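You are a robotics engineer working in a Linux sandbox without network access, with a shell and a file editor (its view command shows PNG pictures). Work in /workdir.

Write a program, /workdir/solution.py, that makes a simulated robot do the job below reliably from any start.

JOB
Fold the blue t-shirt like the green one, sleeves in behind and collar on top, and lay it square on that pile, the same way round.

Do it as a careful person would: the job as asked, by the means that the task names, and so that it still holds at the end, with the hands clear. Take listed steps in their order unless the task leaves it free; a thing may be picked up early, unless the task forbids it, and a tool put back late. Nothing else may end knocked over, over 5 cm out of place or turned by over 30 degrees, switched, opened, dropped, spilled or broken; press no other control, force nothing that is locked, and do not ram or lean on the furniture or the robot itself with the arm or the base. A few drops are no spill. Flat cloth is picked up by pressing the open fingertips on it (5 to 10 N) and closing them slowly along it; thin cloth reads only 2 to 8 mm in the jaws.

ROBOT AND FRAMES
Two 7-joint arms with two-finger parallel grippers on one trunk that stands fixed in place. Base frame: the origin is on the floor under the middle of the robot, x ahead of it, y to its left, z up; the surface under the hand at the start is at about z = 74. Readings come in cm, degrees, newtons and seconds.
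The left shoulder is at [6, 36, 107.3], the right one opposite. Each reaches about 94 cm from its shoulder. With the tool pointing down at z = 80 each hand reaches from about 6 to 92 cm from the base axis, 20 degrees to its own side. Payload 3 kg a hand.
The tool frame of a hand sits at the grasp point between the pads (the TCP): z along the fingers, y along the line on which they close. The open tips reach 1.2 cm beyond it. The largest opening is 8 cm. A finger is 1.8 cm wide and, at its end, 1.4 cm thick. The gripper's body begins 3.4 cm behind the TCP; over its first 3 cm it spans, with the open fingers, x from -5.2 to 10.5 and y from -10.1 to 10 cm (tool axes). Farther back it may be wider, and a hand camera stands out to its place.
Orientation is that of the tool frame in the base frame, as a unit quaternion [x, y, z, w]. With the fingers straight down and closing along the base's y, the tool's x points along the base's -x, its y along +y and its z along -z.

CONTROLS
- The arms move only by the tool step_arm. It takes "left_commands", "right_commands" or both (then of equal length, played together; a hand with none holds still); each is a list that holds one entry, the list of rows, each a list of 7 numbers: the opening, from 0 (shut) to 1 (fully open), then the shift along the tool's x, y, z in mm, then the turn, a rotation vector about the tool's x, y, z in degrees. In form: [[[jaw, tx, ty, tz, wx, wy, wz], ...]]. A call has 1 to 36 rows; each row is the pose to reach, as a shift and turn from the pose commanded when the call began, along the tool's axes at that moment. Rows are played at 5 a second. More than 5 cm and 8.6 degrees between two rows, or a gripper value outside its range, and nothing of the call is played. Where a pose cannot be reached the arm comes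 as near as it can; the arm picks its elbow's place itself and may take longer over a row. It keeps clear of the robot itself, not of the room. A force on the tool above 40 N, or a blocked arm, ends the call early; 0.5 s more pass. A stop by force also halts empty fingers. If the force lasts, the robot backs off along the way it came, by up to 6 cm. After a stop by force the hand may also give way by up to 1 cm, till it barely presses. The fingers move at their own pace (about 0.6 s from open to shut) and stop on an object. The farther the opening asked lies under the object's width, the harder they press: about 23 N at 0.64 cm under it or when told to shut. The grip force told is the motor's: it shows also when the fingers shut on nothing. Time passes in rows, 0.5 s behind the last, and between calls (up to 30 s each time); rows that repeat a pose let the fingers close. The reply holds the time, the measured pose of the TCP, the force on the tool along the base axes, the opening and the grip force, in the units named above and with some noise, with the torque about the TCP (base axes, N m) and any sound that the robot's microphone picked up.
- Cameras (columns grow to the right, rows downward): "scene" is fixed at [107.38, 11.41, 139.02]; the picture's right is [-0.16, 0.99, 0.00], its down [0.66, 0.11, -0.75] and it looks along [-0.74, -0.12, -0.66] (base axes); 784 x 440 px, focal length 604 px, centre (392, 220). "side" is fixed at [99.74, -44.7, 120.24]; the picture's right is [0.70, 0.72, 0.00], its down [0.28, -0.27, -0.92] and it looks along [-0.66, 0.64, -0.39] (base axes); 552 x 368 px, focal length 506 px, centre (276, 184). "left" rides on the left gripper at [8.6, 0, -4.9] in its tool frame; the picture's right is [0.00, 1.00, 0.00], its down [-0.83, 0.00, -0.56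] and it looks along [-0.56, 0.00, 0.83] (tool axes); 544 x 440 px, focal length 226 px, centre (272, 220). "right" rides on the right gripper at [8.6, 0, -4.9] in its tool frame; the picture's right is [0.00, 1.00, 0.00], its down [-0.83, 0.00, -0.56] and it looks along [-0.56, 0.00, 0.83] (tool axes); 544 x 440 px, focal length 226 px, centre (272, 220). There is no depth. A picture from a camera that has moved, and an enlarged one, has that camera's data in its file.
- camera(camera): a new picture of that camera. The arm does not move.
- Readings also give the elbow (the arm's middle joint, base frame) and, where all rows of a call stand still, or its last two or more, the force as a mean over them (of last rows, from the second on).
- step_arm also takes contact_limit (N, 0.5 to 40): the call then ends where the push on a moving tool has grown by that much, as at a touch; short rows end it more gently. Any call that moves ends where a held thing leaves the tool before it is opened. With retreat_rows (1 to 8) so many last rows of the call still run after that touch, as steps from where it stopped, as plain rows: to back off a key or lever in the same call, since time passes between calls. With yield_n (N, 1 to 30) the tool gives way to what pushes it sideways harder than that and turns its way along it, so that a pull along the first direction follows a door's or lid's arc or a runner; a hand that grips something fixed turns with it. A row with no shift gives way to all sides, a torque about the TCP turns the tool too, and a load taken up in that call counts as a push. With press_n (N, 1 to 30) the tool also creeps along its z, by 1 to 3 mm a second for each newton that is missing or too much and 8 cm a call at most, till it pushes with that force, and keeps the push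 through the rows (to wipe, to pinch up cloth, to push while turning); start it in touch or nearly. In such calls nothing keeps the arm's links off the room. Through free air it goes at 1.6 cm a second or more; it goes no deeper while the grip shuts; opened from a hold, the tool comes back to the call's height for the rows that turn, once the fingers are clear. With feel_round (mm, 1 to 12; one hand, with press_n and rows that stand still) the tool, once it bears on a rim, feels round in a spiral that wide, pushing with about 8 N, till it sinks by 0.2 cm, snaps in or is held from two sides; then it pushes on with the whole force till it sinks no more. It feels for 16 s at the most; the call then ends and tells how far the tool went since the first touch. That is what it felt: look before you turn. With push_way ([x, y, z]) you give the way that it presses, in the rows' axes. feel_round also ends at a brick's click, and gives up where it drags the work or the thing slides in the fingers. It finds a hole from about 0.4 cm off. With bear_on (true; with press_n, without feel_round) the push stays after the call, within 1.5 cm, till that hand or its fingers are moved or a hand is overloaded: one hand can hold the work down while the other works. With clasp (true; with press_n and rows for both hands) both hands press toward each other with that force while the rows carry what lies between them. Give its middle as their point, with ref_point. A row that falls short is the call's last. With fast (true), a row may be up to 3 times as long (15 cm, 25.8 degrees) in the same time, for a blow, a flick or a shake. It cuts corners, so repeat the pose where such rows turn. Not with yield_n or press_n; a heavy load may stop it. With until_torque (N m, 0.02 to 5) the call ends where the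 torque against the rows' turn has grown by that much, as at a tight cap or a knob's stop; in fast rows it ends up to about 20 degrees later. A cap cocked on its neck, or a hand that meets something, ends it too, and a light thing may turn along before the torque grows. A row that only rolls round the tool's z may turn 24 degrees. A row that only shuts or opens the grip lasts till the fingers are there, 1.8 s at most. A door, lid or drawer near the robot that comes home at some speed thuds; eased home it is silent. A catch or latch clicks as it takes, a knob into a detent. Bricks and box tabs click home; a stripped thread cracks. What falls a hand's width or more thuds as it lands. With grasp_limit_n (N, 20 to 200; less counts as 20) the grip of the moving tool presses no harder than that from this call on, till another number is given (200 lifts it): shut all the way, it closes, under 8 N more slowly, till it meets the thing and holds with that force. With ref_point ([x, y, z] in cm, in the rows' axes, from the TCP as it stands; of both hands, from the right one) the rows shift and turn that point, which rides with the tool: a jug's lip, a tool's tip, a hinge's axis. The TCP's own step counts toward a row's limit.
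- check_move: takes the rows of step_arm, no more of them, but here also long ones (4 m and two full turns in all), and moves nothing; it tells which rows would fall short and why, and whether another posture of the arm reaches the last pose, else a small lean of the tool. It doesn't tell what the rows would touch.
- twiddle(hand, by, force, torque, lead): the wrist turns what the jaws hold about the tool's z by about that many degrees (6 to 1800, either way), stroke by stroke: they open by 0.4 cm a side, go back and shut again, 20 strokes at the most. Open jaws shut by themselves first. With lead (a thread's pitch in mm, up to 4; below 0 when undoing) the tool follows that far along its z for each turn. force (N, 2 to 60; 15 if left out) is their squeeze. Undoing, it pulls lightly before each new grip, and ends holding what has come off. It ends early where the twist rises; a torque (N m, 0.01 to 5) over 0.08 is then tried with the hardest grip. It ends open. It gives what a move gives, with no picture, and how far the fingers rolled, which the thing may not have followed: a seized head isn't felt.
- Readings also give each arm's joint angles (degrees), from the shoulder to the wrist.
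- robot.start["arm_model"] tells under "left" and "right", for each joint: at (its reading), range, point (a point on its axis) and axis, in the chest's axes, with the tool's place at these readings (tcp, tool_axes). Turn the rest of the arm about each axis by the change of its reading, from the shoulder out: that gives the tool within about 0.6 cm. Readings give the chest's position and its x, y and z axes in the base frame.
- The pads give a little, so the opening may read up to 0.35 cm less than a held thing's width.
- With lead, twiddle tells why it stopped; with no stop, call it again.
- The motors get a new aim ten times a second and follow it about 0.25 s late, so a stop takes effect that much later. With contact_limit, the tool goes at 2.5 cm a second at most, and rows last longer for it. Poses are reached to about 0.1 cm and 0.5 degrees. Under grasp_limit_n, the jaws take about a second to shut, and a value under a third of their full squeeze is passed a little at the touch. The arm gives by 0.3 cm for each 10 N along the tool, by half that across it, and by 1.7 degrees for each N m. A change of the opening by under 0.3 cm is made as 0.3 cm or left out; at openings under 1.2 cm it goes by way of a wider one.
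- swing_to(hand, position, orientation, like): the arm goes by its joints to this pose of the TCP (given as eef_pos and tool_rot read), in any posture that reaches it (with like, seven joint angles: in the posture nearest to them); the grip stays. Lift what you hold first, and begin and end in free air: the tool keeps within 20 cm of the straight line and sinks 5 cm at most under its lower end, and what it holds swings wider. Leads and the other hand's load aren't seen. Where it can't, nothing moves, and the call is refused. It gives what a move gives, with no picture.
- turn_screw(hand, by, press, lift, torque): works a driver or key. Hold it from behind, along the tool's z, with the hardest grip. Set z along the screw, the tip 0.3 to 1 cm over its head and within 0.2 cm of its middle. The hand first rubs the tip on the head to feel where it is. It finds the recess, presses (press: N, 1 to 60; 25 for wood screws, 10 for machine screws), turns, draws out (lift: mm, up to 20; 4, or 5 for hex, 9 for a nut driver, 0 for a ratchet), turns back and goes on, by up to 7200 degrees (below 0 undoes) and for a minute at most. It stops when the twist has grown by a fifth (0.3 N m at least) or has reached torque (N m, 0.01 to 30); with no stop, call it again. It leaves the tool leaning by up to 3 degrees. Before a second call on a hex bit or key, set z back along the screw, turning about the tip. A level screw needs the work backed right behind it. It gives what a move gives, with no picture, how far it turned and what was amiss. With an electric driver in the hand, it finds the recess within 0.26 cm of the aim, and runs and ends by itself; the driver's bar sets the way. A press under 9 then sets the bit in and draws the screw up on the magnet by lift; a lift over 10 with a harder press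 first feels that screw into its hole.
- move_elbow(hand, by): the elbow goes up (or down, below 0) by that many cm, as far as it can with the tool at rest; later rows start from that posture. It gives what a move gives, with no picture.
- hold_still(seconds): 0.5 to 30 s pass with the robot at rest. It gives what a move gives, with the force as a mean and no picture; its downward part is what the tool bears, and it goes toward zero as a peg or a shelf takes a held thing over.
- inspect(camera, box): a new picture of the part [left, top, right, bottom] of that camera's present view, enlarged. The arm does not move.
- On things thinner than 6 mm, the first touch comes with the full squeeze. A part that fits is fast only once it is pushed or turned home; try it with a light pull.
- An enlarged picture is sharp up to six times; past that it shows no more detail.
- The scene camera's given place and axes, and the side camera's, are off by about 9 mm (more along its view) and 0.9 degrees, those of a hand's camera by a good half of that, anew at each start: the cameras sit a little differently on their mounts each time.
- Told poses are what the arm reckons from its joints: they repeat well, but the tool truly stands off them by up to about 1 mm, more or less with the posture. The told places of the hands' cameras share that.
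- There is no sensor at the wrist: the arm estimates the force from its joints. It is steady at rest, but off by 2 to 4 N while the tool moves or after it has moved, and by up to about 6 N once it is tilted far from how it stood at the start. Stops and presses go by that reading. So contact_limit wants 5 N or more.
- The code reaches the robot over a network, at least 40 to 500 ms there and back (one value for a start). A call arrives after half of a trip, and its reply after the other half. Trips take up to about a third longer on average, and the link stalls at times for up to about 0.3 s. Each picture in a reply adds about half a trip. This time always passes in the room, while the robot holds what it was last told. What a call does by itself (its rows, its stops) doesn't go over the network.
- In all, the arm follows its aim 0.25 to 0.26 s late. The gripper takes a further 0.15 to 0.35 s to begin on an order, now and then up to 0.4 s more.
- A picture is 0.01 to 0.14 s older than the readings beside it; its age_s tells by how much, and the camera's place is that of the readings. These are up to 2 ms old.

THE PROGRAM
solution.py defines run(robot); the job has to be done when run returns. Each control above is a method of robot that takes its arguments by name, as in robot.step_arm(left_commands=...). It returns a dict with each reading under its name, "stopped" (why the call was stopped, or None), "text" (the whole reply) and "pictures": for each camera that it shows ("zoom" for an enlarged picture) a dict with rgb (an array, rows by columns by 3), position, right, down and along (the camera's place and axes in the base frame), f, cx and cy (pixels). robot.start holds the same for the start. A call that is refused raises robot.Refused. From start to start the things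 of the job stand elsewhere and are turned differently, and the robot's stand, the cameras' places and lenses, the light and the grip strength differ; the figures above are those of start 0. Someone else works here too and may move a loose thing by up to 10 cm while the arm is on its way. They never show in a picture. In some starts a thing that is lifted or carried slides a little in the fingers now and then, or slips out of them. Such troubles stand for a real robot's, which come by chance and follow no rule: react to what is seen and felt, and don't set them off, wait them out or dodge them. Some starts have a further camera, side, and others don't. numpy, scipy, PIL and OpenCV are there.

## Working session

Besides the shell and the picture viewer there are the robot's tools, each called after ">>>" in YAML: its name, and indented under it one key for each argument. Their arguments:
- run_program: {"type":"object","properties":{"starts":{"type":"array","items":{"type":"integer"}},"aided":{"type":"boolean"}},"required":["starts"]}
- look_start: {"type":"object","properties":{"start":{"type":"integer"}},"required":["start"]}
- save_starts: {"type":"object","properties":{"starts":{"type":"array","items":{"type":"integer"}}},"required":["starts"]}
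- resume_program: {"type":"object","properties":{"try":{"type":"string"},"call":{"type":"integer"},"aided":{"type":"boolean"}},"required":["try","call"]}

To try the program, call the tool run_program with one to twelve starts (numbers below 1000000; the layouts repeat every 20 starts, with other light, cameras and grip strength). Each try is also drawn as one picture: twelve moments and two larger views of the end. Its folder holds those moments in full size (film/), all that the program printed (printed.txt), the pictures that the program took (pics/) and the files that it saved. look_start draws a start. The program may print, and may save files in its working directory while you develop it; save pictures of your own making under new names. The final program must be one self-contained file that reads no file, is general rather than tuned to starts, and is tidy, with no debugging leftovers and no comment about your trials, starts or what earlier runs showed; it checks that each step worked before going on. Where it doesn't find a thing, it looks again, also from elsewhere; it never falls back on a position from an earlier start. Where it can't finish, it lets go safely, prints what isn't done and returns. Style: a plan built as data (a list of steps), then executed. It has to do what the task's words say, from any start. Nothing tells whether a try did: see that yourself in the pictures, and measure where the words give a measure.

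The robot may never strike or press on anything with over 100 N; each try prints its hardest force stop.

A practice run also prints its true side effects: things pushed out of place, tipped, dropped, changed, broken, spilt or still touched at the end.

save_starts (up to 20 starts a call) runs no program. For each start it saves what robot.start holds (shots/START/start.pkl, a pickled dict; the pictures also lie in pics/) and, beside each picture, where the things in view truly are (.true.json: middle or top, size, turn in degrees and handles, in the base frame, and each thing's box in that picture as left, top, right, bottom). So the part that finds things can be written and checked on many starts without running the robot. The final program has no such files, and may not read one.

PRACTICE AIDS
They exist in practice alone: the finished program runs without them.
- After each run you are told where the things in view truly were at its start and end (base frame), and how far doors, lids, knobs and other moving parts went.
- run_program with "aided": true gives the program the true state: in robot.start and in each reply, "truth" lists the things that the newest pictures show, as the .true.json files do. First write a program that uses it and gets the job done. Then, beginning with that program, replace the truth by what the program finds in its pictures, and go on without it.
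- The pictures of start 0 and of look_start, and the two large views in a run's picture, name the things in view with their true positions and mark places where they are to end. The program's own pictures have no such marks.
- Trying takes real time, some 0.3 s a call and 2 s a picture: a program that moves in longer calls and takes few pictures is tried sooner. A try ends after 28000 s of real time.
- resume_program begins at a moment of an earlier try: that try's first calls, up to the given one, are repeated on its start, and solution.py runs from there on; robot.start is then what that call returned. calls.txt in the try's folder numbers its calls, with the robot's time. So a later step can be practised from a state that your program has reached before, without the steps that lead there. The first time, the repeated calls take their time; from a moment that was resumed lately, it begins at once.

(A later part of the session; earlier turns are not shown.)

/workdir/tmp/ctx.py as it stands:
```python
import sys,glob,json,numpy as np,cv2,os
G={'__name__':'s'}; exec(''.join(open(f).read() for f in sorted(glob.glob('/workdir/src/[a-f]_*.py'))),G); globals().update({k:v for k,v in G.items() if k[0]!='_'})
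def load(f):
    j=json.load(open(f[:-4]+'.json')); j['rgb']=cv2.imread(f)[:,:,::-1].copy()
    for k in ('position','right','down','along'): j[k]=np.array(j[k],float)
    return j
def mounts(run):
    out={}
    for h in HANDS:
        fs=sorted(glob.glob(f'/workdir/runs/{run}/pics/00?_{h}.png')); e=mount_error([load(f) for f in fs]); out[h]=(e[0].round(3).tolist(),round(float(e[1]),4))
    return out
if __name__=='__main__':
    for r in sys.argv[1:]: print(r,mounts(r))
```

```bash
cd /workdir && cat src/d_unfold.py
```

```text
# ---------------------------------------------------------------- the job

Grip = namedtuple("Grip", "place rot least", defaults=(0.08,))  # least: the width of enough cloth in the jaws

# Where and how the shirt is spread. It is laid along the frame's x, from about 0 to length.
# alongside: that way runs along the table's edge, because the left hand reaches no farther in.
# lines: from where to where each hand lays the shirt in a line.
# lead_in: the path (x, height, lean) by which the stretched shirt first meets the table.
Bench = namedtuple("Bench", "frame length alongside view lines lead_in")


def bench_ahead(table, free_from, others):
    """For a table in front of the robot: the shirt is lowered before it and drawn up over the edge."""
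    low = free_from + 26
    high = min(others[others > low - 15], default=low + 126) - 26
    frame = Frame(world(table, 1j * (np.clip(0, low, high) if low < high else (low + high) / 2)), table.turn)
    start = complex(14, max(free_from + 3, -19))
    lines = {"left": world(table, start + np.array([0, 55j])), "right": world(table, start + np.array([28j, 12j]))}
    return Bench(frame, 87 - abs(table.centre), False, world(frame, 19), lines,
                 [(10, 46, 30), (-5, 42, 25), (-7, 9, 10)])


def bench_alongside(table, free_from, others):
    """For a table off to the right: the shirt is touched down and laid along the edge, from right to left."""
    nearest = local(table, flat(SHOULDER["left"])).imag
    end = min(others[others > nearest - 5], default=nearest + 10)
    frame = Frame(world(table, complex(18.3, end - 33.5)), table.turn + 84)
    start = max(free_from + 8, nearest - 46)
    lines = {"left": world(table, np.array([15 + 1j * max(start, nearest - 25), 13 + 1j * (nearest + 10)])),
             "right": world(table, np.array([39 + 1j * start, 6 + 1j * (nearest - 2)]))}
    return Bench(frame, 33, True, world(frame, 17 - 4j), lines,
                 [(10, 48, 10), (-8, 48, 10), (-8, 48, 10), (-8, 44, 10), (10, 23, 10)])


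class Job:
    """What is known about the table, and the robot that works at it."""

    def __init__(self, robot):
        self.rig = Rig(robot)
        self.table = Frame(0, 0)  # on its near edge, pointing across it
        self.pile = None  # where the pile is
        self.home = None  # where it belongs, while it stands elsewhere
        self.others = np.zeros(0, complex)  # places taken by other things
        self.plan = None  # the latest view of the shirt
        self.collar = 0  # where its collar points on the bench: 0 or -180
        self.shirt = None  # how it lies, as the latest check found it
        self.dropped = []  # where the hands last let go of it
        self.lead = None  # the place by which it has to be drawn out anew

    @property
    def bench(self):
        free_from = local(self.table, outline_points(self.pile, PILE)).imag.max()
        far_off = local(self.table, flat(SHOULDER["left"])).real < -62
        return (bench_alongside if far_off else bench_ahead)(self.table, free_from, local(self.table, self.others).imag)

    def beside(self, place, offset):
        """A place shifted along the table's axes."""
        return place + offset * cis(self.table.turn)

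    def rest(self, hand):
        goal = radial(hand, self.beside(flat(SHOULDER[hand]), complex(38, SIDE[hand] * 6)), 106)
        if np.linalg.norm(self.rig.point(hand) - goal.point) > 2:
            self.rig.swing(hand, goal)

    def look(self, place, z=TABLE + 0.3, half=(22, 32)):
        """A plan of the table round a place, as the right hand sees it from above."""
        if not self.rig.holds("left"):
            self.rest("left")
        self.rig.swing("right", way("right", self.beside(place, -9), TABLE + 38, tool(self.table.turn, -10), 1.0))
        corners = [at(self.beside(place, complex(a * half[0], b * half[1])), z) for a in (-1, 1) for b in (-1, 1)]
        return Plan(self.rig.picture("right", corners), self.table, place, z, half)

    def locate_pile(self, near):
        for shift in (0, -12j, 12j):
            pile = find_pile(self.look(self.beside(near, shift), PILE_TOP - 0.2, (24, 26)))
            if pile is not None:
                self.pile = pile
                return
        raise Failed("the green shirt is not to be seen")

    def locate_shirt(self):
        """A plan that shows the whole of the blue shirt."""
        for shift in (0, -20j, 15j, 0):
            view = local(self.table, self.bench.view) + shift
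            plan = self.look(world(self.table, view), half=(26, 40))
            if plan.area(plan.shirt) < 100:
                continue
            middle = local(self.table, plan.places[plan.shirt].mean()).imag
            if abs(middle - view.imag) < 14:
                return plan
            return self.look(world(self.table, complex(view.real, np.clip(middle, -45, 22))), half=(26, 40))
        raise Failed("the blue shirt is not to be seen")

    def is_clear(self, point, rot):
        """Whether a hand in this pose keeps off the table, the pile and the other things."""
        body = hand_points(point, rot)
        for places, top in ((outline_points(self.pile, PILE), PILE_TOP + 0.3), (self.others, TABLE + 5.6)):
            low = body[body[:, 2] < top]
            if len(places) and len(low) and abs((low[:, 0] + 1j * low[:, 1])[:, None] - places).min() < 1.3:
                return False
        return body[:, 2].min() > TABLE - 0.5


def hand_points(point, rot):
    """Points on the underside of a hand: its body, its camera and its open fingertips."""
    grid = [(x, y, -3.4) for x in (-4, 0, 4) for y in np.arange(-10, 11, 2.5)]
    grid += [(x, y, -3.4) for x in (7, 10.5) for y in (-2, 2)] + [(0, y, 1.2) for y in (-3.5, 0, 3.5)]
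    return point + rot.apply(grid)


def together(stages):
    return {hand: [stage[hand] for stage in stages] for hand in stages[0]}


def survey(job):
    """Set the cameras right and find the table's edge, the pile and whatever else stands there."""
    rig, pictures = job.rig, {}
    for hand in HANDS:
        views = [rig.robot.start["pictures"][hand]]
        for place in (complex(57, SIDE[hand] * 24), complex(55, SIDE[hand] * 32)):
            rig.swing(hand, way(hand, place, TABLE + 40, tool(0, -10), 1.0))
            views.append(rig.robot.camera(camera=hand)["pictures"][hand])
            error = mount_error(views)
            if error is not None:
                rig.mount[hand] = error
                break
        pictures[hand] = rig.corrected(hand, views[-1])
    for hand in HANDS[::-1]:
        table = find_table(Plan(pictures[hand], Frame(0, 0), complex(64, SIDE[hand] * 22), TABLE, (32, 42)))
        if table is not None and local(table, flat(SHOULDER["right"])).real > -62:
            break
    else:
        raise Failed("there is no table that the right hand reaches across")
    job.table, left_part, right_part = table, (68 + 22j) * cis(table.turn), (68 - 25j) * cis(table.turn)
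    picture = pictures["left" if left_part.imag > 0 else "right"]
    job.others = find_others(Plan(picture, table, left_part, TABLE, (28, 42)))
    job.pile = find_pile(Plan(pictures["right"], table, right_part, PILE_TOP - 0.2, (28, 42)))
    if job.pile is None:
        job.locate_pile(job.beside(right_part, -10j))


# ---------------------------------------------------------------- pinching

def grips(job, plan, hand, miss, spins):
    """Ways to pinch the shirt with both fingertips on it, best first; miss rates places, spins maps spin to cost."""
    depth = plan.depth_in(plan.shirt & (plan.from_edge > 1.2))
    usable = (depth > 0.8) & (plan.from_edge > 3) & (distance(hand, plan.places) < PINCH_REACH)
    places = plan.places[::3, ::3][usable[::3, ::3]]
    misses, found = miss(places), []
    for spin, spin_cost in spins.items():
        support = np.min([plan.sample(depth, places + 2.8j * side * cis(spin)) for side in (1, -1)], 0)
        costs = misses + spin_cost + 3 * np.clip(1.2 - support, 0, None)
        for index in np.argsort(costs)[:400:2]:
            point = at(places[index], TABLE + TOUCH)
            rots = (tool(spin, lean) for lean in (0, 10, 20))
            rot = next((rot for rot in rots if spare_reach(hand, point, rot) > 1), None)
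            if rot is not None and job.is_clear(point, rot):
                found.append((costs[index], Grip(places[index], rot)))
                break
    if not found:
        raise Failed(f"the {hand} hand finds no place to pinch")
    return sorted(found, key=lambda option: option[0])


def spins_round(hand, place, wanted=None):
    """Spins that the wrist allows at a place, each with a cost for how far it is from the one wanted."""
    away = bearing(hand, place)
    spins = away - SIDE[hand] * np.arange(-60, 121, 15)
    return {spin: abs(spin - (away if wanted is None else wanted)) / (200 if wanted is None else 45) for spin in spins}


def take(job, spots, surface=TABLE, opening=0.55, force=7.5, hover=0.3):
    """Pinch and lift a little; a hand that caught too little cloth tries again, wider and firmer."""
    rig, open_spots = job.rig, dict(spots)
    rig.move({hand: [Way(at(spot.place, surface + 9), spot.rot, opening)] for hand, spot in spots.items()})
    for share in (1, 1, 0.6):
        rig.move({hand: [Way(at(spot.place, surface + TOUCH + hover))] for hand, spot in open_spots.items()})
        rig.pinch(open_spots, opening, force)
        rig.move({hand: [Way(at(spot.place, surface + 5))] for hand, spot in open_spots.items()},
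                 step=2.5, may_stop=True)
        open_spots = {hand: spot for hand, spot in spots.items() if rig.width(hand) < share * spot.least}
        if not open_spots:
            return
        opening, force = opening + 0.07, min(force + 1, 9.5)
        rig.move({hand: [Way(at(spot.place, surface + 3)), Way(jaw=opening), Way(at(spot.place, surface + 5))]
                  for hand, spot in open_spots.items()}, step=3)
    release(job, spots, surface + 3)
    raise Failed("the fingers did not catch the cloth")


def release(job, hands, z=None, jaw=0.5):
    """Let go, at the height z if one is given, and lift the hands off."""
    rig, ways = job.rig, {}
    job.dropped = [flat(rig.point(hand)) for hand in hands]
    for hand, place in zip(hands, job.dropped):
        height = z or rig.point(hand)[2]
        ways[hand] = [Way(at(place, height)), Way(jaw=jaw), way(hand, place, height + 10, rig.aim[hand][1])]
    rig.move(ways, step=3)


def approach(job, spots):
    """Bring the hands over their spots, the right one first, since it is the one that looks."""
    for hand in sorted(spots, reverse=True):
        job.rig.swing(hand, way(hand, spots[hand].place, TABLE + 20, spots[hand].rot))


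# ---------------------------------------------------------------- spreading

TWO_PARTS = 0.57  # jaws that read more than this hold more than the shirt's front and back
DIAGONAL = 42.7  # only a corner lies this far from the hand that holds the opposite one


def take_tip(job, plan, hand, tip):
    grip = grips(job, plan, hand, lambda places: abs(places - tip), spins_round(hand, tip))[0][1]
    if hand == "left":
        job.rest("right")
    approach(job, {hand: grip})
    take(job, {hand: grip}, hover=1.0)


def farthest(plan, origin):
    places = plan.places[plan.shirt & (plan.from_edge > -1)]
    if not len(places):
        raise Failed("the blue shirt is not to be seen")
    return places[abs(places - origin).argmax()]


def lay_in_line(job, hand):
    """Let the shirt hang from one hand and lay it in a line, by the end of which the hand stays."""
    rig, (start, end) = job.rig, job.bench.lines[hand]
    here, rot = flat(rig.point(hand)), rig.aim[hand][1]
    rig.move({hand: [way(hand, here, max(TABLE + 22, rig.point(hand)[2]), rot),
                     radial(hand, start, TABLE + 56, 45), Way(), Way()]})
    rig.require_hold(hand)
    rig.move({hand: [radial(hand, end - 5 * cis(heading(end - start)), TABLE + 6), radial(hand, end, TABLE + 5)]})
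    rig.require_hold(hand)


def take_single_corner(job, plan, hand, tip):
    """Pinch a tip; where two parts of the shirt come with it, try another corner."""
    avoid = job.dropped
    for tries_left in (2, 1, 0):
        take_tip(job, plan, hand, tip)
        if job.rig.width(hand) < TWO_PARTS or not tries_left:
            return
        release(job, [hand], TABLE + 3)
        avoid = avoid + [tip]
        plan = job.locate_shirt()
        tip = sharpest_corner(plan, hand, avoid)


def spin_across(bench, hand, turn):
    """The spin at which a hand's jaws close along a heading near the bench's."""
    return turn - 90 * (1 if bench.alongside else SIDE[hand])


def carry_stretched(job, span, path, across=False, step=4.5):
    """Move both hands, span apart, along a path on the bench; across turns their jaws across the line between them."""
    bench, ways = job.bench, {hand: [] for hand in HANDS}
    turn = bench.frame.turn
    for along, height, lean in path:
        for hand in HANDS:
            place = world(bench.frame, complex(along, SIDE[hand] * span / 2))
            spin = spin_across(bench, hand, turn) if across else np.clip(bearing(hand, place), turn - 35, turn + 35)
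            before_right_arm = hand == "left" and place.imag < -28 and height > 20
            rot = tool(spin, 40, -85) if before_right_arm else tool(spin, lean, turn if across else spin)
            ways[hand].append(way(hand, place, TABLE + height, rot))
    job.rig.move(ways, step)
    job.rig.require_hold(*HANDS)


def lay_forward(job, span, path, across=False):
    """Draw the stretched shirt forward onto the bench: the face that trails comes to lie up."""
    first, *rest = job.bench.lead_in
    carry_stretched(job, span, [first], across)
    carry_stretched(job, span, rest + path, across)


def lay_backward(job, span):
    """Touch the stretched shirt down at the bench's end and lay it back: its other face comes to lie up."""
    back = min(36, job.bench.length + 2)
    carry_stretched(job, span, [(14, 47, 30), (back, 47, 45), (back, 47, 45)], True, 3.5)
    carry_stretched(job, span, [(back - 3, 42, 45), (back - 22, 22, 20), (back - 39, 4, 0)], True, 3)
    release(job, HANDS, jaw=0.6)


def set_down(job):
    rig = job.rig
    low = all(job.is_clear(rig.point(hand) - 3.5 * UP, rig.aim[hand][1]) for hand in HANDS)
    release(job, HANDS, TABLE + 3.5 if low else None, 0.6)


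def draw_out(job):
    """Lay the shirt in a line by one end after the other until its ends are opposite corners; lay it out by these."""
    rig, plan, hand = job.rig, job.plan, "right" if job.bench.alongside else "left"
    if plan.area(plan.shirt & (distance(hand, plan.places) < PINCH_REACH)) < 60:
        take_tip(job, plan, OTHER[hand], plan.places[plan.shirt].mean())
        let_go(job)
        plan = job.locate_shirt()
    tip, job.lead = job.lead or sharpest_corner(plan, hand, job.dropped), None
    take_tip(job, plan, hand, tip)
    for enough in [DIAGONAL] * 4 + [DIAGONAL - 1] * 2 + [DIAGONAL - 2] * 4:
        lay_in_line(job, hand)
        held = flat(rig.point(hand))
        if hand == "right":
            release(job, [hand])
        plan = job.look(job.beside(held, -36j)) if hand == "left" else job.locate_shirt()
        tip = farthest(plan, held)
        if abs(tip - held) > enough:
            if hand == "right":
                take_tip(job, plan, "left", farthest(plan, tip))
                plan = job.look(tip)
                tip = farthest(plan, flat(rig.point("left")))
            take_tip(job, plan, "right", tip)
            lay_forward(job, abs(flat(rig.point("right") - rig.point("left"))), [(31, 7, 10)])
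            set_down(job)
            return
        if hand == "left":
            release(job, [hand])
        take_single_corner(job, plan, hand, tip)
    raise Failed("the shirt stays tangled")


def upper_grips(job, plan, lay):
    """Where to pinch both shoulders or sleeves."""
    places, corners = plan.places[plan.depth_in(plan.shirt) > 2][::5], {}

    def miss(places, side):
        crowding = np.clip(24 - abs(places - corners[-side]), 0, None) if -side in corners else 0
        return upper_corner_misses(lay, places, side) + crowding

    for side in sorted((1, -1), key=lambda side: -np.count_nonzero(miss(places, side) < 3)):
        corners[side] = places[miss(places, side).argmin()]
    sides = dict(zip(HANDS, sorted(corners, key=lambda side: -corners[side].imag)))
    slant = wrap(heading(corners[sides["left"]] - corners[sides["right"]]) - 90)
    options = {}
    for hand, side in sides.items():
        spins = spins_round(hand, corners[side], np.clip(slant - 12 * SIDE[hand], -60, 60))
        options[hand] = grips(job, plan, hand, lambda places, side=side: miss(places, side), spins)
    pairs = sorted(((a + b, left, right) for a, left in options["left"] for b, right in options["right"]),
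                   key=lambda pair: pair[0])
    for cost, left, right in pairs:
        bodies = [hand_points(at(grip.place, 0), grip.rot) for grip in (left, right)]
        apart = np.linalg.norm(bodies[0][:, None] - bodies[1], axis=2).min() > 5 and abs(left.place - right.place) > 20
        if apart and cost < 17:
            return {"left": left, "right": right}
    raise Failed("an upper corner is covered")


def lay_by_shoulders(job):
    """Lay the shirt out by its upper corners, so that its lower half lies flat."""
    lay = job.shirt
    spots = upper_grips(job, job.plan, lay)
    layers = [np.ravel(lay.layers(np.array([grip.place]))) for grip in spots.values()]
    left, right = (points[off_shirt(points) < 0.6] for points in layers)
    approach(job, spots)
    take(job, spots)
    lay_forward(job, abs(left[:, None] - right).min(), [(min(33, job.bench.length), 7, 10)])
    set_down(job)


def cross_ways(bench, frame, along, z, half_span=13.4):
    """Poses of both hands on a line across a shirt, their jaws closing along the shirt."""
    line = Frame(world(frame, along), bench.frame.turn + wrap(frame.turn - bench.frame.turn, 180))
    return {hand: way(hand, world(line, 1j * half_span * SIDE[hand]), z, tool(spin_across(bench, hand, line.turn), 5))
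            for hand in HANDS}


def lies_print_up(plan, hem):
    return np.count_nonzero(local(hem, plan.places[plan.print]).real < 27) >= 8


def shows_print(job):
    """Whether the print shows on the part of the held shirt that lies on the table."""
    plans = (Plan(job.rig.picture(hand), job.table, world(job.bench.frame, 14), TABLE, (16, 18)) for hand in HANDS)
    return any(plan.area(plan.print) > 6 for plan in plans)


def lay_by_hem(job):
    """Let the shirt hang from its hem, so that sleeves and collar fall out, and lay it down with the print up."""
    plan, hem, bench, spots = job.plan, job.shirt, job.bench, {}
    for hand, pose in cross_ways(bench, hem, 3.4, TABLE, 14).items():
        spin = spin_across(bench, hand, hem.turn)
        spots[hand] = grips(job, plan, hand, lambda places, goal=flat(pose.point): abs(places - goal),
                            {spin + turn * SIDE[hand]: turn / 25 for turn in range(0, 81, 20)})[0][1]
    span = abs(spots["left"].place - spots["right"].place)
    approach(job, spots)
    take(job, spots)
    if not lies_print_up(plan, hem):
        end = min(35, bench.length)
        lay_forward(job, span, [(end - 9, 8, 10), (end - 7, 17, 10)], across=True)
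        if bench.alongside or shows_print(job):
            carry_stretched(job, span, [(end, 7, 10)], across=True)
            set_down(job)
            job.collar = -180
            return
    lay_backward(job, span)
    job.collar = 0


def see_shirt(job):
    job.plan = job.locate_shirt()


def change_hands(job, why):
    """Have the shirt drawn out anew, so that the left hand gets the corner that the right one held."""
    job.lead = job.dropped[-1]
    raise Failed(why)


def see_corners(job):
    see_shirt(job)
    turn = job.bench.frame.turn
    job.shirt, miss = fit_lay(job.plan, turn)
    if miss > 1.12 or 25 < abs(wrap(job.shirt.frame.turn - turn)) < 118:
        raise Failed("the shirt does not lie flat enough to tell its corners")
    if job.bench.alongside and distance("left", job.shirt.place(SLEEVE_TIPS)).min() > PINCH_REACH + 3:
        change_hands(job, "the left hand reaches neither sleeve")


def see_hem(job):
    see_shirt(job)
    job.shirt = find_hem(job.plan, job.bench.frame.turn)
    if job.shirt is None:
        raise Failed("the shirt's lower half does not lie flat")
    if job.bench.alongside and lies_print_up(job.plan, job.shirt):
        change_hands(job, "the left hand would not reach the shirt's right side")


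def see_body(job):
    see_shirt(job)
    job.shirt = find_body(job.plan, job.bench.frame.turn + job.collar)
    if job.shirt is None:
        raise Failed("the shirt does not lie flat with its print up")
```

```bash
cd /workdir && cat src/b_see.py src/c_find.py src/c_model.py
```

```text
# ---------------------------------------------------------------- pictures

def project(picture, points):
    offset = points - np.asarray(picture["position"])
    depth = np.maximum(offset @ picture["along"], 1e-3)
    return np.stack([picture["cx"] + picture["f"] * (offset @ picture["right"]) / depth,
                     picture["cy"] + picture["f"] * (offset @ picture["down"]) / depth], -1)


def mount_error(pictures):
    """Shift and roll of a hand's camera on its mount, from where it shows the open finger pads."""
    bright = np.max([cv2.GaussianBlur(p["rgb"].max(2).astype(np.float32), (0, 0), 0.8) for p in pictures], 0)
    corners = []
    for left in (70, 304):
        window = cv2.resize(bright[250:400, left:left + 170], None, fx=4, fy=4, interpolation=cv2.INTER_CUBIC)
        smooth = cv2.blur(window, (81, 81))
        seed = np.unravel_index(smooth.argmin(), smooth.shape)
        dark = window < 0.67 * smooth[seed] + 0.33 * np.percentile(window, 75)
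        labels = ndimage.label(cv2.morphologyEx(dark.astype(np.uint8), cv2.MORPH_OPEN, np.ones((9, 9))))[0]
        rows, columns = np.nonzero(labels == labels[seed])
        columns = columns[rows < rows.min() + 180]
        corners.append((left + (columns.max() + 1 if left < 272 else columns.min()) / 4, 250 + rows.min() / 4))
    (u0, v0), (u1, v1) = corners
    depth = 226 * 8 / max(u1 - u0, 1)
    shift = np.array([-((u0 + u1) / 2 - 272) * depth / 226,
                      3.22 - ((v0 + v1) / 2 - 220) * (depth - 0.5) / 226, 9.85 - depth])
    roll = (v0 - v1) / max(u1 - u0, 1)
    if np.linalg.norm(shift) > 2 or abs(roll) > 0.04:
        return None
    return shift + [roll * 3.22, 0, 0], roll


def colours(rgb):
    """Masks of the blue cloth, its red print and the green cloth."""
    red, green, blue = np.moveaxis(cv2.GaussianBlur(rgb, (0, 0), 0.7).astype(np.float32) + 4, -1, 0)
    near_blue = ndimage.binary_dilation(blue > 1.4 * red, iterations=2)
    return dict(blue=near_blue & (blue > 1.12 * red) & (blue > 0.93 * green),
                print=(red > 1.45 * green) & (blue > 0.87 * green) & (red > 90),
                green=(green > 1.04 * red) & (green > 1.2 * blue))


def largest(mask, opening=3):
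    """The largest blob of a mask with its holes filled."""
    mask = cv2.morphologyEx(mask.astype(np.uint8), cv2.MORPH_OPEN, np.ones((opening, opening)))
    labels, count = ndimage.label(mask)
    if not count:
        return mask > 0
    return ndimage.binary_fill_holes(labels == np.bincount(labels.ravel())[1:].argmax() + 1)


class Plan:
    """A picture laid flat on the level z, its rows parallel to the table's edge."""
    CELL = 0.2

    def __init__(self, picture, table, centre, z, half):
        self.table = table
        self.grid = Frame(centre + complex(*half) * cis(table.turn), table.turn + 180)
        rows, columns = np.indices([round(2 * h / self.CELL) for h in half])
        self.places = world(self.grid, self.CELL * (rows + 1j * columns))
        self.from_edge = local(table, self.places).real
        points = np.stack([self.places.real, self.places.imag, np.full(rows.shape, z)], -1)
        pixels = project(picture, points).astype(np.float32) - 0.5
        self.rgb = cv2.remap(picture["rgb"], pixels[..., 0], pixels[..., 1], cv2.INTER_LINEAR)
        across, down = np.moveaxis((pixels - [picture["cx"], picture["cy"]]) / picture["f"], -1, 0)
        fingers = (down > 0.21) & (abs(across) > 0.28)
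        self.seen = ndimage.binary_erosion(self.rgb.any(2) & ~fingers, iterations=6, border_value=1)
        self.masks = colours(self.rgb)
        cloth = self.masks["blue"] | ndimage.binary_opening(self.masks["print"], iterations=2)
        blend = ndimage.binary_closing(cloth, iterations=3) & ndimage.binary_dilation(self.masks["print"], iterations=4)
        self.shirt = largest(cloth | blend)
        self.print = self.masks["print"] & self.shirt

    def sample(self, image, places):
        index = local(self.grid, np.asarray(places)) / self.CELL
        return ndimage.map_coordinates(np.asarray(image, np.float32), [index.real, index.imag],
                                       order=1, mode="nearest")

    def area(self, mask):
        return np.count_nonzero(mask) * self.CELL ** 2

    def depth_in(self, mask):
        """Distance of each cell from the mask's outline, above 0 inside."""
        return (ndimage.distance_transform_edt(mask) - ndimage.distance_transform_edt(~mask)) * self.CELL


Box = namedtuple("Box", "frame length width")


def fit_box(places, turn):
    """The rectangle round a blob, its length within 45 degrees of the heading turn."""
    def spread(angle):
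        spot = places / cis(angle)
        return np.percentile(spot.real, [3, 97]), np.percentile(spot.imag, [3, 97])

    for span, count in ((42, 29), (3, 13)):
        turn = min(turn + np.linspace(-span, span, count), key=lambda a: np.ptp(spread(a), axis=1).prod())
    along, across = spread(turn)
    return Box(Frame(complex(along.mean(), across.mean()) * cis(turn), turn),
               np.ptp(along) / 0.94, np.ptp(across) / 0.94)


# ---------------------------------------------------------------- finding things

PILE = complex(22.9, 18.9)  # length and width of a folded shirt


def outline_points(frame, size, spacing=1.0):
    along, across = np.meshgrid(np.arange(-0.5, 0.501, spacing / size.real) * size.real,
                                np.arange(-0.5, 0.501, spacing / size.imag) * size.imag)
    return world(frame, (along + 1j * across).ravel())


def find_pile(plan):
    """The frame of the green shirt, its heading toward the collar."""
    green = largest(plan.masks["green"], 5)
    if not 280 < plan.area(green) < 430:
        return None
    box = fit_box(plan.places[green], plan.table.turn)
    if box.width > box.length:
        box = fit_box(plan.places[green], box.frame.turn - np.copysign(90, box.frame.turn - plan.table.turn))
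    if abs(box.length - 20.4) > 2 or abs(box.width - 17.2) > 1.5:
        return None
    lines = cv2.morphologyEx(cv2.GaussianBlur(plan.rgb[..., 1], (0, 0), 1.2), cv2.MORPH_BLACKHAT, np.ones((11, 11)))
    ribbing = [plan.sample(lines, outline_points(Frame(world(box.frame, end), box.frame.turn), 6 + 10j, 0.2)).mean()
               for end in (5.5, -5.5)]
    frame = box.frame if ribbing[0] > 0.7 * ribbing[1] else Frame(box.frame.centre, wrap(box.frame.turn + 180))
    return Frame(world(frame, PILE.real / 2 - box.length / 2), frame.turn)


def find_table(plan):
    """The frame on the table's near edge, where that is nearest to the robot, pointing across the table."""
    bright = np.log(cv2.GaussianBlur(plan.rgb[..., 1].astype(np.float32), (0, 0), 1.0) + 5)
    valid = np.pad((plan.seen & ~plan.shirt)[1:-1, 1:-1], 1)
    distances, options = np.arange(42, 65, 0.2), []
    for turn in range(-60, 61):
        places = (distances[:, None] + 1j * np.arange(-70, 70, 0.5)) * cis(turn)
        levels, shown = plan.sample(bright, places), plan.sample(valid, places) > 0.99
        drops, shown = ndimage.uniform_filter1d(levels[4:] - levels[:-4], 7), shown[4:] & shown[:-4]
        options += [(np.percentile(drop[seen], 30), Frame(edge * cis(turn), turn))
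                    for edge, drop, seen in zip(distances[2:], drops, shown) if seen.sum() > 70]
    strength, table = max(options, key=lambda option: option[0], default=(0, None))
    return table if strength > 0.04 else None


def find_others(plan):
    """Places on the table that are taken by something other than the shirts."""
    red, _, blue = np.moveaxis(cv2.GaussianBlur(plan.rgb, (0, 0), 1.5).astype(np.float32) + 4, -1, 0)
    warmth = (red - blue) / (red + blue)
    cloth = ndimage.binary_dilation(plan.masks["blue"] | plan.masks["green"] | plan.shirt, iterations=12)
    region = plan.seen & ~cloth & (plan.from_edge > 2)
    warmth /= np.median(warmth[region])
    labels, count = ndimage.label(ndimage.binary_opening(region & (warmth < 0.62), np.ones((7, 7))))
    contrast = cv2.morphologyEx(warmth, cv2.MORPH_GRADIENT, np.ones((7, 7)))
    other = np.zeros_like(region)
    for blob in (labels == index + 1 for index in range(count)):
        rim = ndimage.binary_dilation(blob) & ~blob & region
        glare = not rim.any() or np.median(contrast[rim]) < 0.2 or np.percentile(red[blob], 3) > 250
        if not glare:
            other |= blob
    return plan.places[::4, ::4][ndimage.binary_dilation(other, iterations=8)[::4, ::4]]


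def outline(plan, centre, toward, spread):
    """The straight piece of the shirt's outline that lies from centre toward a heading.

    Returns a frame on it that points outward, and how far the outline strays from it.
    """
    frame, across, steps = Frame(centre, toward), np.linspace(-spread, spread, 25), np.arange(0, 40, 0.1)
    inside = plan.sample(plan.shirt, world(frame, steps + 1j * across[:, None])) > 0.5
    reach = steps[np.argmin(inside, axis=1)]
    slope = stats.theilslopes(reach, across)[0]
    offset = np.median(reach - slope * across)
    stray = np.percentile(abs(reach - slope * across - offset), 90)
    return Frame(world(frame, offset), wrap(toward - np.degrees(np.arctan(slope)))), stray


def sharpest_corner(plan, hand, avoid):
    """The most pointed place of the shirt's outline, if possible within the hand's reach and not one to avoid."""
    cost = cv2.GaussianBlur(plan.shirt.astype(np.float32), (0, 0), 4 / plan.CELL)
    cost += 2 * (plan.from_edge < 3) + (distance(hand, plan.places) > PINCH_REACH + 3)
    for place in avoid:
        cost += abs(plan.places - place) < 10
    return plan.places[plan.shirt][cost[plan.shirt].argmin()]


# ---------------------------------------------------------------- the shirt's shape
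# A point of the shirt is its distance from the hem + i times its distance from the middle.

CUT = np.array([16j, 28.5 + 16j, 26 + 19.7j, 34.8 + 25.3j, 40.5 + 16j, 45 + 5.7j, 43.7 + 3j])
CUT = np.r_[CUT, CUT[::-1].conj()]
RIM = np.concatenate([np.linspace(a, b, int(abs(b - a) / 3) + 1, endpoint=False)
                      for a, b in zip(CUT, np.roll(CUT, -1))])
SLEEVE_TIPS = CUT[[3, -4]]
PRINT = 23.3  # where the print begins


def cut_distances():
    inside = np.zeros((600, 600), np.uint8)
    cv2.fillPoly(inside, [np.round(np.c_[CUT.imag * 4 + 300, CUT.real * 4 + 200]).astype(np.int32)], 1)
    return (ndimage.distance_transform_edt(1 - inside) - ndimage.distance_transform_edt(inside)) / 4


CUT_DISTANCES = cut_distances()


def off_shirt(points):
    """How far points lie outside the flat shirt, below 0 inside."""
    return ndimage.map_coordinates(CUT_DISTANCES, [points.real * 4 + 200, points.imag * 4 + 300],
                                   order=1, mode="nearest")


def mirrored(crease, places):
    return world(crease, -np.conj(local(crease, places)))


class Lay(namedtuple("Lay", "frame crease")):
    """A flat shirt whose part beyond a crease is turned back; the crease's frame points outward."""

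    def place(self, points):
        places = world(self.frame, points)
        return np.where(local(self.crease, places).real > 0, mirrored(self.crease, places), places)

    def layers(self, places):
        return local(self.frame, places), local(self.frame, mirrored(self.crease, places))

    def off(self, places):
        return np.maximum(np.minimum(*map(off_shirt, self.layers(places))), local(self.crease, places).real)


def fit_lay(plan, laid):
    """The shirt, creased once on the side toward the heading laid, that best matches the outline, and its miss."""
    contour = max(cv2.findContours(plan.shirt.astype(np.uint8), cv2.RETR_EXTERNAL, cv2.CHAIN_APPROX_NONE)[0], key=len)
    hull = cv2.approxPolyDP(cv2.convexHull(contour), 8, True)[:, 0]
    hull, rim = plan.places[hull[:, 1], hull[:, 0]], plan.places[contour[::12, 0, 1], contour[::12, 0, 0]]
    centre, floor = plan.places[plan.shirt].mean(), np.where(local(plan.table, rim).real > 1, -np.inf, 0)
    past_edge = plan.from_edge < 1
    hanging = past_edge & ndimage.binary_dilation((plan.shirt & past_edge).any(0), iterations=10)
    beyond = np.clip(-plan.depth_in(plan.shirt | hanging), 0, None)

    def build(x, y, turn, offset, toward):
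        return Lay(Frame(x + 1j * y - 24 * cis(turn), turn), Frame(centre + offset * cis(toward), toward))

    def misses(values):
        lay = build(*values)
        return np.concatenate([np.maximum(lay.off(rim), floor), plan.sample(beyond, lay.place(RIM))], -1)

    def cost(miss):
        return np.log1p(miss ** 2).mean(-1)

    steps = np.arange(-15, 16, 3.0)
    x, y, turn = (grid.reshape(-1, 1) for grid in np.meshgrid(steps + centre.real, steps + centre.imag,
                                                              np.arange(-180, 180, 8.0)))
    sides = hull - np.roll(hull, 1)
    normals = 1j * sides * np.sign(((hull - centre) / (1j * sides)).real)
    far = (normals / cis(laid)).real.argmax()
    toward = heading(normals[far])
    crease = [((hull[far] - centre) / cis(toward)).real - 1.5, toward]
    fits = [optimize.least_squares(misses, [x[i, 0], y[i, 0], turn[i, 0], *crease],
                                   loss="cauchy", x_scale=[1, 1, 3, 1, 3], max_nfev=25)
            for i in np.argsort(cost(misses([x, y, turn, *crease]) / 2))[:72:3]]
    best = min(fits, key=lambda fit: fit.cost)
    lay = build(*best.x)
    if local(lay.crease, world(lay.frame, 24)).real > 0:
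        turn = wrap(2 * lay.crease.turn + 180 - lay.frame.turn)
        lay = Lay(Frame(mirrored(lay.crease, lay.frame.centre), turn), lay.crease)
    return Lay(Frame(lay.frame.centre, wrap(lay.frame.turn)), lay.crease), np.minimum(abs(best.fun), 4).mean()


def upper_corner_misses(lay, places, side):
    """For each place, how far the cloth that a pinch there would catch is from a shoulder and its sleeve."""
    seam = np.linspace(complex(38.5, 14 * side), complex(35, 21 * side), 8)
    extra = 0.12 * abs(np.arange(8) - 4)
    layers = lay.layers(places)
    outside = [off_shirt(points) for points in layers]
    misses = [((abs(points[:, None] - seam) + extra).min(1)) * np.clip(2.5 - off, 0, 1)
              for points, off in zip(layers, outside)]
    return np.where(np.minimum(*outside) < 0.5, np.maximum(*misses), 99)


def find_sides(plan, waist, spread, slack):
    """The frame midway between the straight sides of a flat body, seen from a frame at its waist, or None."""
    (left, left_stray), (right, right_stray) = (
        outline(plan, waist.centre, waist.turn + 90 * side, spread) for side in (1, -1))
    turns = wrap(np.array([left.turn - 90, right.turn + 90]) - waist.turn)
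    width = abs(left.centre - right.centre)
    if max(abs(width - 31.5) / 3, max(left_stray, right_stray) / 0.9, np.ptp(turns) / 13) > slack:
        return None
    return Frame((left.centre + right.centre) / 2, waist.turn + turns.mean())


def find_hem(plan, turn):
    """The frame at the middle of the hem of a spread shirt whose collar points about to a heading, or None."""
    if plan.area(plan.shirt) < 900:
        return None
    places = plan.places[plan.shirt & (plan.from_edge > 0)]
    along = (places / cis(turn)).real
    for waist in (13, 10, 16):
        middle = find_sides(plan, Frame(places[abs(along - along.min() - waist) < 1].mean(), turn), 5, 1.5)
        if middle is not None:
            hem, stray = outline(plan, middle.centre, middle.turn + 180, 10)
            if abs(wrap(hem.turn - middle.turn - 180)) < 20 and stray < 1:
                return Frame(hem.centre, middle.turn)
    return None


def find_body(plan, turn):
    """The frame at the middle of the hem of a flat shirt that shows its print, told by the print's tip, or None."""
    if plan.area(plan.print) < 25:
        return None
    spots = plan.places[plan.print]
    middle = Frame(spots.mean(), turn)
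    for _ in range(2):
        tip = np.percentile(local(middle, spots).real, 0.5)
        on_table = local(plan.table, world(middle, tip - np.arange(1, 15, 0.25))).real > 0
        spread = max(7 * on_table.mean(), 2.5)
        middle = find_sides(plan, Frame(world(middle, tip + 1.5 - spread), middle.turn), spread, 1.0)
        if middle is None:
            return None
    spots = local(middle, spots)
    tip, top = np.percentile(spots.real, [0.5, 99.5])
    if abs(spots.imag.mean()) > 2.2 or spots.real.mean() < (tip + top) / 2:
        return None
    return Frame(world(middle, tip - PRINT), middle.turn)


def find_half(plan, turn):
    """The frame at the middle of the cross fold of a shirt that is folded in half, or None."""
    if plan.area(plan.print) < 25:
        return None
    fold, stray = outline(plan, plan.places[plan.print].mean(), turn + 180, 12)
    frame = Frame(fold.centre, turn + wrap(fold.turn - 180 - turn))
    length = np.percentile(local(frame, plan.places[plan.shirt]).real, 99.9)
    if stray > 1.0 or abs(frame.turn - turn) > 20 or not 20.5 < length < 25.2:
        return None
    return frame


def pleats(plan, box):
    """The area of the dark lines on a folded shirt, away from its collar."""
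    bright = np.log(cv2.GaussianBlur(plan.rgb.astype(np.float32).sum(2), (0, 0), 0.8) + 10)
    lines = cv2.morphologyEx(bright, cv2.MORPH_BLACKHAT, np.ones((9, 9))) > 0.14
    plain = (plan.depth_in(plan.shirt) > 0.8) & (plan.depth_in(plan.masks["blue"]) > 0.3)
    return plan.area(lines & plain & (abs(plan.places - world(box.frame, box.length / 2)) > 7.5))


def fold_faults(plan, pile):
    """In what ways the folded shirt differs from the pile that it lies on."""
    if plan.area(plan.print) < 25:
        return ["its front does not show"]
    places = plan.places[plan.shirt]
    box = fit_box(places, pile.turn)
    on_pile, on_box = local(pile, places), local(box.frame, places)
    edges = np.r_[np.percentile(on_pile.real, [0.3, 99.7]), np.percentile(on_pile.imag, [0.3, 99.7])]
    outside = np.maximum(abs(on_box.real) - box.length / 2, abs(on_box.imag) - box.width / 2)
    bare = plan.masks["green"] & (plan.depth_in(plan.shirt) < -3)
    measures = {"the green one lies bare": plan.area(bare) / 12,
                "it is turned": abs(box.frame.turn - pile.turn) / 7,
                "its edges are off": abs(abs(edges) - np.repeat([PILE.real, PILE.imag], 2) / 2).max() / 2.4,
                "its size is off": abs(np.diff(edges)[::2] - [PILE.real, PILE.imag]).max() / 2.4,
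                "it has a pleat": pleats(plan, box) / 2.4,
                "something sticks out": np.percentile(outside, 99.9) / 1.8,
                "its front is off the middle": abs(local(box.frame, plan.places[plan.print]).imag.mean()) / 2.0}
    return [fault for fault, share in measures.items() if share > 1]
```

```bash
cd /workdir && cat dev/hook.py dev/dry3.py dev/dry2.py tmp/geo.py tmp/ed.py
```

```text
# ---- development hooks
import builtins, pickle, time, traceback, sys
_f=open('log.txt','w'); _t0=time.time(); _n=[0]; _calls=[0]
def log(*a): builtins.print(f'[{time.time()-_t0:5.0f}]',*a,file=_f,flush=True)
np.set_printoptions(precision=1,suppress=True,legacy='1.25')
def _r(v):
    if isinstance(v,tuple): return '('+' '.join(_r(x) for x in v)+')'
    if isinstance(v,(complex,float)): return str(np.round(v,1 if abs(v)>3 else 2))
    return str(v)
def _who():
    f=sys._getframe(2); names=[]
    while f is not None and len(names)<3:
        n=f.f_code.co_name
        if n not in ('play','move','call','_call','_picture','_tip','picture','<lambda>','_w'): names.append(n)
        f=f.f_back
    return '<'.join(names)
_ocall=Rig.call
LIMIT=600
def _call(self,name,**a):
    if time.time()-_t0>LIMIT: raise RuntimeError("wall limit")
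    _ocall(self,name,**a)
    L=self.state
    log(f"{L['clock']:.0f}s",name[:5],_who(),*[f"{h[0]}:{np.round(L[h+'_eef_pos'],1).tolist()}F{np.round(L[h+'_force']).astype(int).tolist()}w{L[h+'_gripper_width']:.2f}q{np.round(L[h+'_joint angles']).astype(int).tolist()}".replace(' ','') for h in HANDS if h+'_commands' in a or a.get('hand')==h], L['stopped'] or '', *[l[:160] for l in L['text'].split('\n') if ':' not in l[:45] and 'joints allow' not in l])
    who=_who(); slanted=_job and _job[0].table.turn<-20
    if name!='swing_to' and (who.startswith(('lay_on_pile','release<lay_on_pile')) or slanted and who.startswith(('carry_stretched','lay_in_line','fold_in_half','take_tuck_line','push_pile'))):
        for cam in ('scene','side'):
            if cam in self.robot.start['pictures']:
                _m[0]+=1; cv2.imwrite(f'film{_m[0]:03d}_{cam}.jpg',self.robot.camera(camera=cam)['pictures'][cam]['rgb'][:,:,::-1]); log('FILM',_m[0],cam)
_m=[0]; _job=[]
_ojob=Job.__init__
def _jinit(self,r): _ojob(self,r); _job.append(self)
Job.__init__=_jinit
Rig.call=_call
def _finit(self,*a):
    Exception.__init__(self,*a); log('FAILED',_who(),*a)
Failed.__init__=_finit
_ocorr=Rig.corrected
def _picture(self,hand,picture):
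    p=_ocorr(self,hand,picture); _n[0]+=1; name=f'p{_n[0]:03d}'
    pickle.dump(p,open(name+'.pkl','wb')); log('PIC',name,_who())
    return p
Rig.corrected=_picture
_oplan=Plan.__init__
def _plan(self,*a,**k):
    _oplan(self,*a,**k); cv2.imwrite(f'plan{_n[0]:03d}.png',self.rgb[:,:,::-1]); log('PLAN',_n[0],_r(tuple(a[1:])),k)
Plan.__init__=_plan
def _px(plan,p): q=local(plan.grid,p)/plan.CELL; return (int(q.imag),int(q.real))
def _mark(plan,tag,res):
    im=np.ascontiguousarray(plan.rgb[:,:,::-1])
    if tag=='fit_lay':
        lay=res[0]
        pts=np.concatenate([np.linspace(a,b,30) for a,b in zip(CUT,np.roll(CUT,-1))])
        for m,p in zip(pts,lay.place(pts)):
            cv2.circle(im,_px(plan,p),0,(0,0,255) if local(lay.crease,world(lay.frame,m)).real>0 else (0,255,255),-1)
    elif isinstance(res,Frame):
        for a,b in ((-16j,16j),(0,22),(22-16j,22+16j)): cv2.line(im,_px(plan,world(res,a)),_px(plan,world(res,b)),(0,255,255),1)
    cv2.putText(im,tag+' '+(f'{res[1]:.2f}' if tag=='fit_lay' else _r(res)),(3,32),0,0.4,(0,0,0))
    cv2.imwrite(f'see{_n[0]:03d}.png',im)
def _wrap(name,mark=False):
    f=globals()[name]
    def _w(*a,**k):
        r=f(*a,**k); log('SEE',name,_r(r))
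        if mark: _mark(a[0],name,r)
        return r
    globals()[name]=_w
for _name in ('fit_lay','find_hem','find_body','find_half','fold_faults'): _wrap(_name,True)
for _name in ('find_pile','parking_place','retreat','shows_print','find_table','working_push','sharpest_corner'): _wrap(_name)
_ofar=farthest
def farthest(plan,origin):
    r=_ofar(plan,origin); log('LINE',round(abs(r-origin),1)); return r
_ogrips=grips
def grips(job,plan,hand,*a,**k):
    r=_ogrips(job,plan,hand,*a,**k); c,g=r[0]
    d=flat(g.rot.apply([0,1,0]))
    for name in (f'plan{_n[0]:03d}.png',f'see{_n[0]:03d}.png'):
        import os
        if os.path.exists(name):
            im=cv2.imread(name); cv2.line(im,_px(plan,g.place-2.8*d),_px(plan,g.place+2.8*d),(0,0,255),2); cv2.imwrite(name,im)
    log('GRIP',hand,round(c,1),np.round(g.place,1),round(heading(d)-90)); return r
_ofollow=Rig.can_follow
def _follow(self,ways):
    r=_ofollow(self,ways); log('FOLLOW',r); return r
Rig.can_follow=_follow
def _step(s):
    def _w(job):
        log('STEP',s.name)
        if job.pile is not None: pickle.dump(dict(table=tuple(job.table),pile=tuple(job.pile),home=job.home and tuple(job.home),others=job.others,collar=job.collar,mount=job.rig.mount),open(f'state{_n[0]:03d}.pkl','wb')); log('BENCH',_r(tuple(job.bench.frame)),job.bench.length,job.bench.lines)
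        s.action(job)
    return s._replace(action=_w)
STEPS[:]=[_step(s) for s in STEPS]
_orun=run
def run(robot):
    try: _orun(robot)
    except Exception: log(traceback.format_exc())
    log('END')

import os,re
def at(place, z): return np.array([place.real, place.imag, max(z,TABLE+1.6)], float)
def tuck_ways(job, frame, across, z, lean, apart=(0,0)):
    near = 1 if job.bench.alongside else (1 + cis(frame.turn).real) / 2
    rots = {"left": tool(frame.turn, lean * near), "right": tool(frame.turn + 180, lean * (1 - near))}
    rots = {h: Rotation.from_euler('x', -SIDE[h]*a, degrees=True)*rots[h] for h,a in zip(HANDS,apart)}
    return {hand: way(hand, world(frame, complex(TUCK_GRIPS[hand], across)), z, rots[hand]) for hand in HANDS}
CASES=[(67.7-24.4j,0,51),(68.6-25.2j,-2.5,51),(74.3-21.8j,-6.5,56),(75.2-22.2j,-7,51),(66.4-16.7j,0,51),(70-26j,-7,51)]
def take(job,spots,**k):
    job.rig.move({hand: [Way(at(spot.place, TABLE + 9.5), spot.rot, 0.5)] for hand, spot in spots.items()})
def run(robot):
  try:
    job=Job(robot); v=int(os.getcwd().split('start')[-1])//20; c,t,e=CASES[v//2]; job.collar=-180*(v%2)
    job.table=Frame(e,0); job.pile=pile=Frame(c,t); log('CASE',c,t,e,job.collar)
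    G=globals(); G['working_push']=lambda job: Push(0,0,0)
    job.shirt=shirt=parking_place(job); rig=job.rig
    job.rest('left'); job.rest('right')
    take_tuck_line(job)
    start, end = world(shirt, -1j * TUCK), world(pile, -5j)
    frames = [Frame(start + (end - start) * share, shirt.turn + (pile.turn - shirt.turn) * share) for share in np.linspace(0, 1, 9)]
    for turning,high,low,ap in [(35,35,30,(0,0)),(45,45,30,(0,0)),(55,55,40,(0,0)),(35,35,30,(15,0)),(35,35,30,(25,0)),(35,35,30,(15,10)),(35,35,30,(25,15)),(25,25,25,(25,0)),(25,25,25,(20,15)),(25,25,20,(30,15)),(45,45,30,(15,0)),(45,45,30,(15,10)),(45,45,30,(0,15)),(15,15,15,(30,20))]:
        carry = [tuck_ways(job, shirt, -TUCK + 3, TABLE + 22, low, ap)]
        carry += [tuck_ways(job, frame, 0, PILE_TOP + 35, turning, ap) for frame in frames]
        carry += [tuck_ways(job, pile, -5, PILE_TOP + 35, high, ap)]
        lay = [tuck_ways(job, pile, across, PILE_TOP + height, high if height > 20 else low, ap)
               for across, height in ((-5, 31), (12, 17), (2, 12), (-5.2, 5.5), (-7.2, 3.8))]
        text=robot.check_move(**rig.rows(together(carry+lay)))['text']
        log('OPT',turning,high,low,ap,'OK' if 'short' not in text else text.replace('\n',' | ')[:420])
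  except Exception: log(traceback.format_exc())

import os
def at(place, z): return np.array([place.real, place.imag, max(z,TABLE+7)], float)
_tool=tool; FLIP=[0]
def tool(spin,lean=0.0,toward=None):
    if sys._getframe(1).f_code.co_name=='pose': spin-=180*FLIP[0]
    return _tool(spin,lean,toward)
def run(robot):
  try:
    job=Job(robot); survey(job); b=job.bench; variant=int(os.getcwd().split('start')[-1])//20; log('VARIANT',variant,os.getcwd())
    home=job.pile
    for k in range(3):
        FLIP[0]=variant%2; job.pile=Frame(home.centre,home.turn+3*(k-1)); job.look(job.pile.centre)
        log('TRY push')
        with suppress(Failed): push_pile(job,working_push(job))
        job.look(job.pile.centre)
  except Exception: log(traceback.format_exc())
exec(open('/workdir/tmp/ctx.py').read().split("if __name__")[0])
import pickle,types
class R:
    class Refused(Exception): pass
for n in range(20):
    st=pickle.load(open(f'/workdir/shots/{n}/start.pkl','rb')); r=R(); r.start=st
    things={}
    for f in glob.glob(f'/workdir/shots/{n}/pics/*.true.json'):
        for t in json.load(open(f))['things']: things[t['name']]=t
    g=things['folded green t-shirt']
    job=Job(r); job.pile=Frame(complex(*g['centre'][:2]),g['yaw']+90)
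    job.table=Frame(56 if n in(3,10,15) else 51,0) if n!=11 else Frame(51*cis(-45),-45)
    p=working_push(job); e=pushed(job.pile,p)
    out=[]
    for c in (0,-180):
        job.collar=c; k=parking_place(job); out.append((np.round(k.centre,1),k.turn))
    home=job.pile; job.home=home; job.pile=e
    got=[]
    G['push_pile']=lambda j,push: got.append(push)
    return_pile(job)
    b=pushed(e,got[0]) if got else e
    print(n,'pile',home.centre,home.turn,'push',np.round(p,1),'->',np.round(e.centre,1),round(e.turn),out,'back',np.round(got,1).tolist(),round(abs(b.centre-home.centre),1),round(b.turn-home.turn), [k for k in things if 'shirt' not in k])
def sub(f,a,b):
    f='/workdir/src/'+f; s=open(f).read(); assert s.count(a)==1,(f,a,s.count(a)); open(f,'w').write(s.replace(a,b))
```

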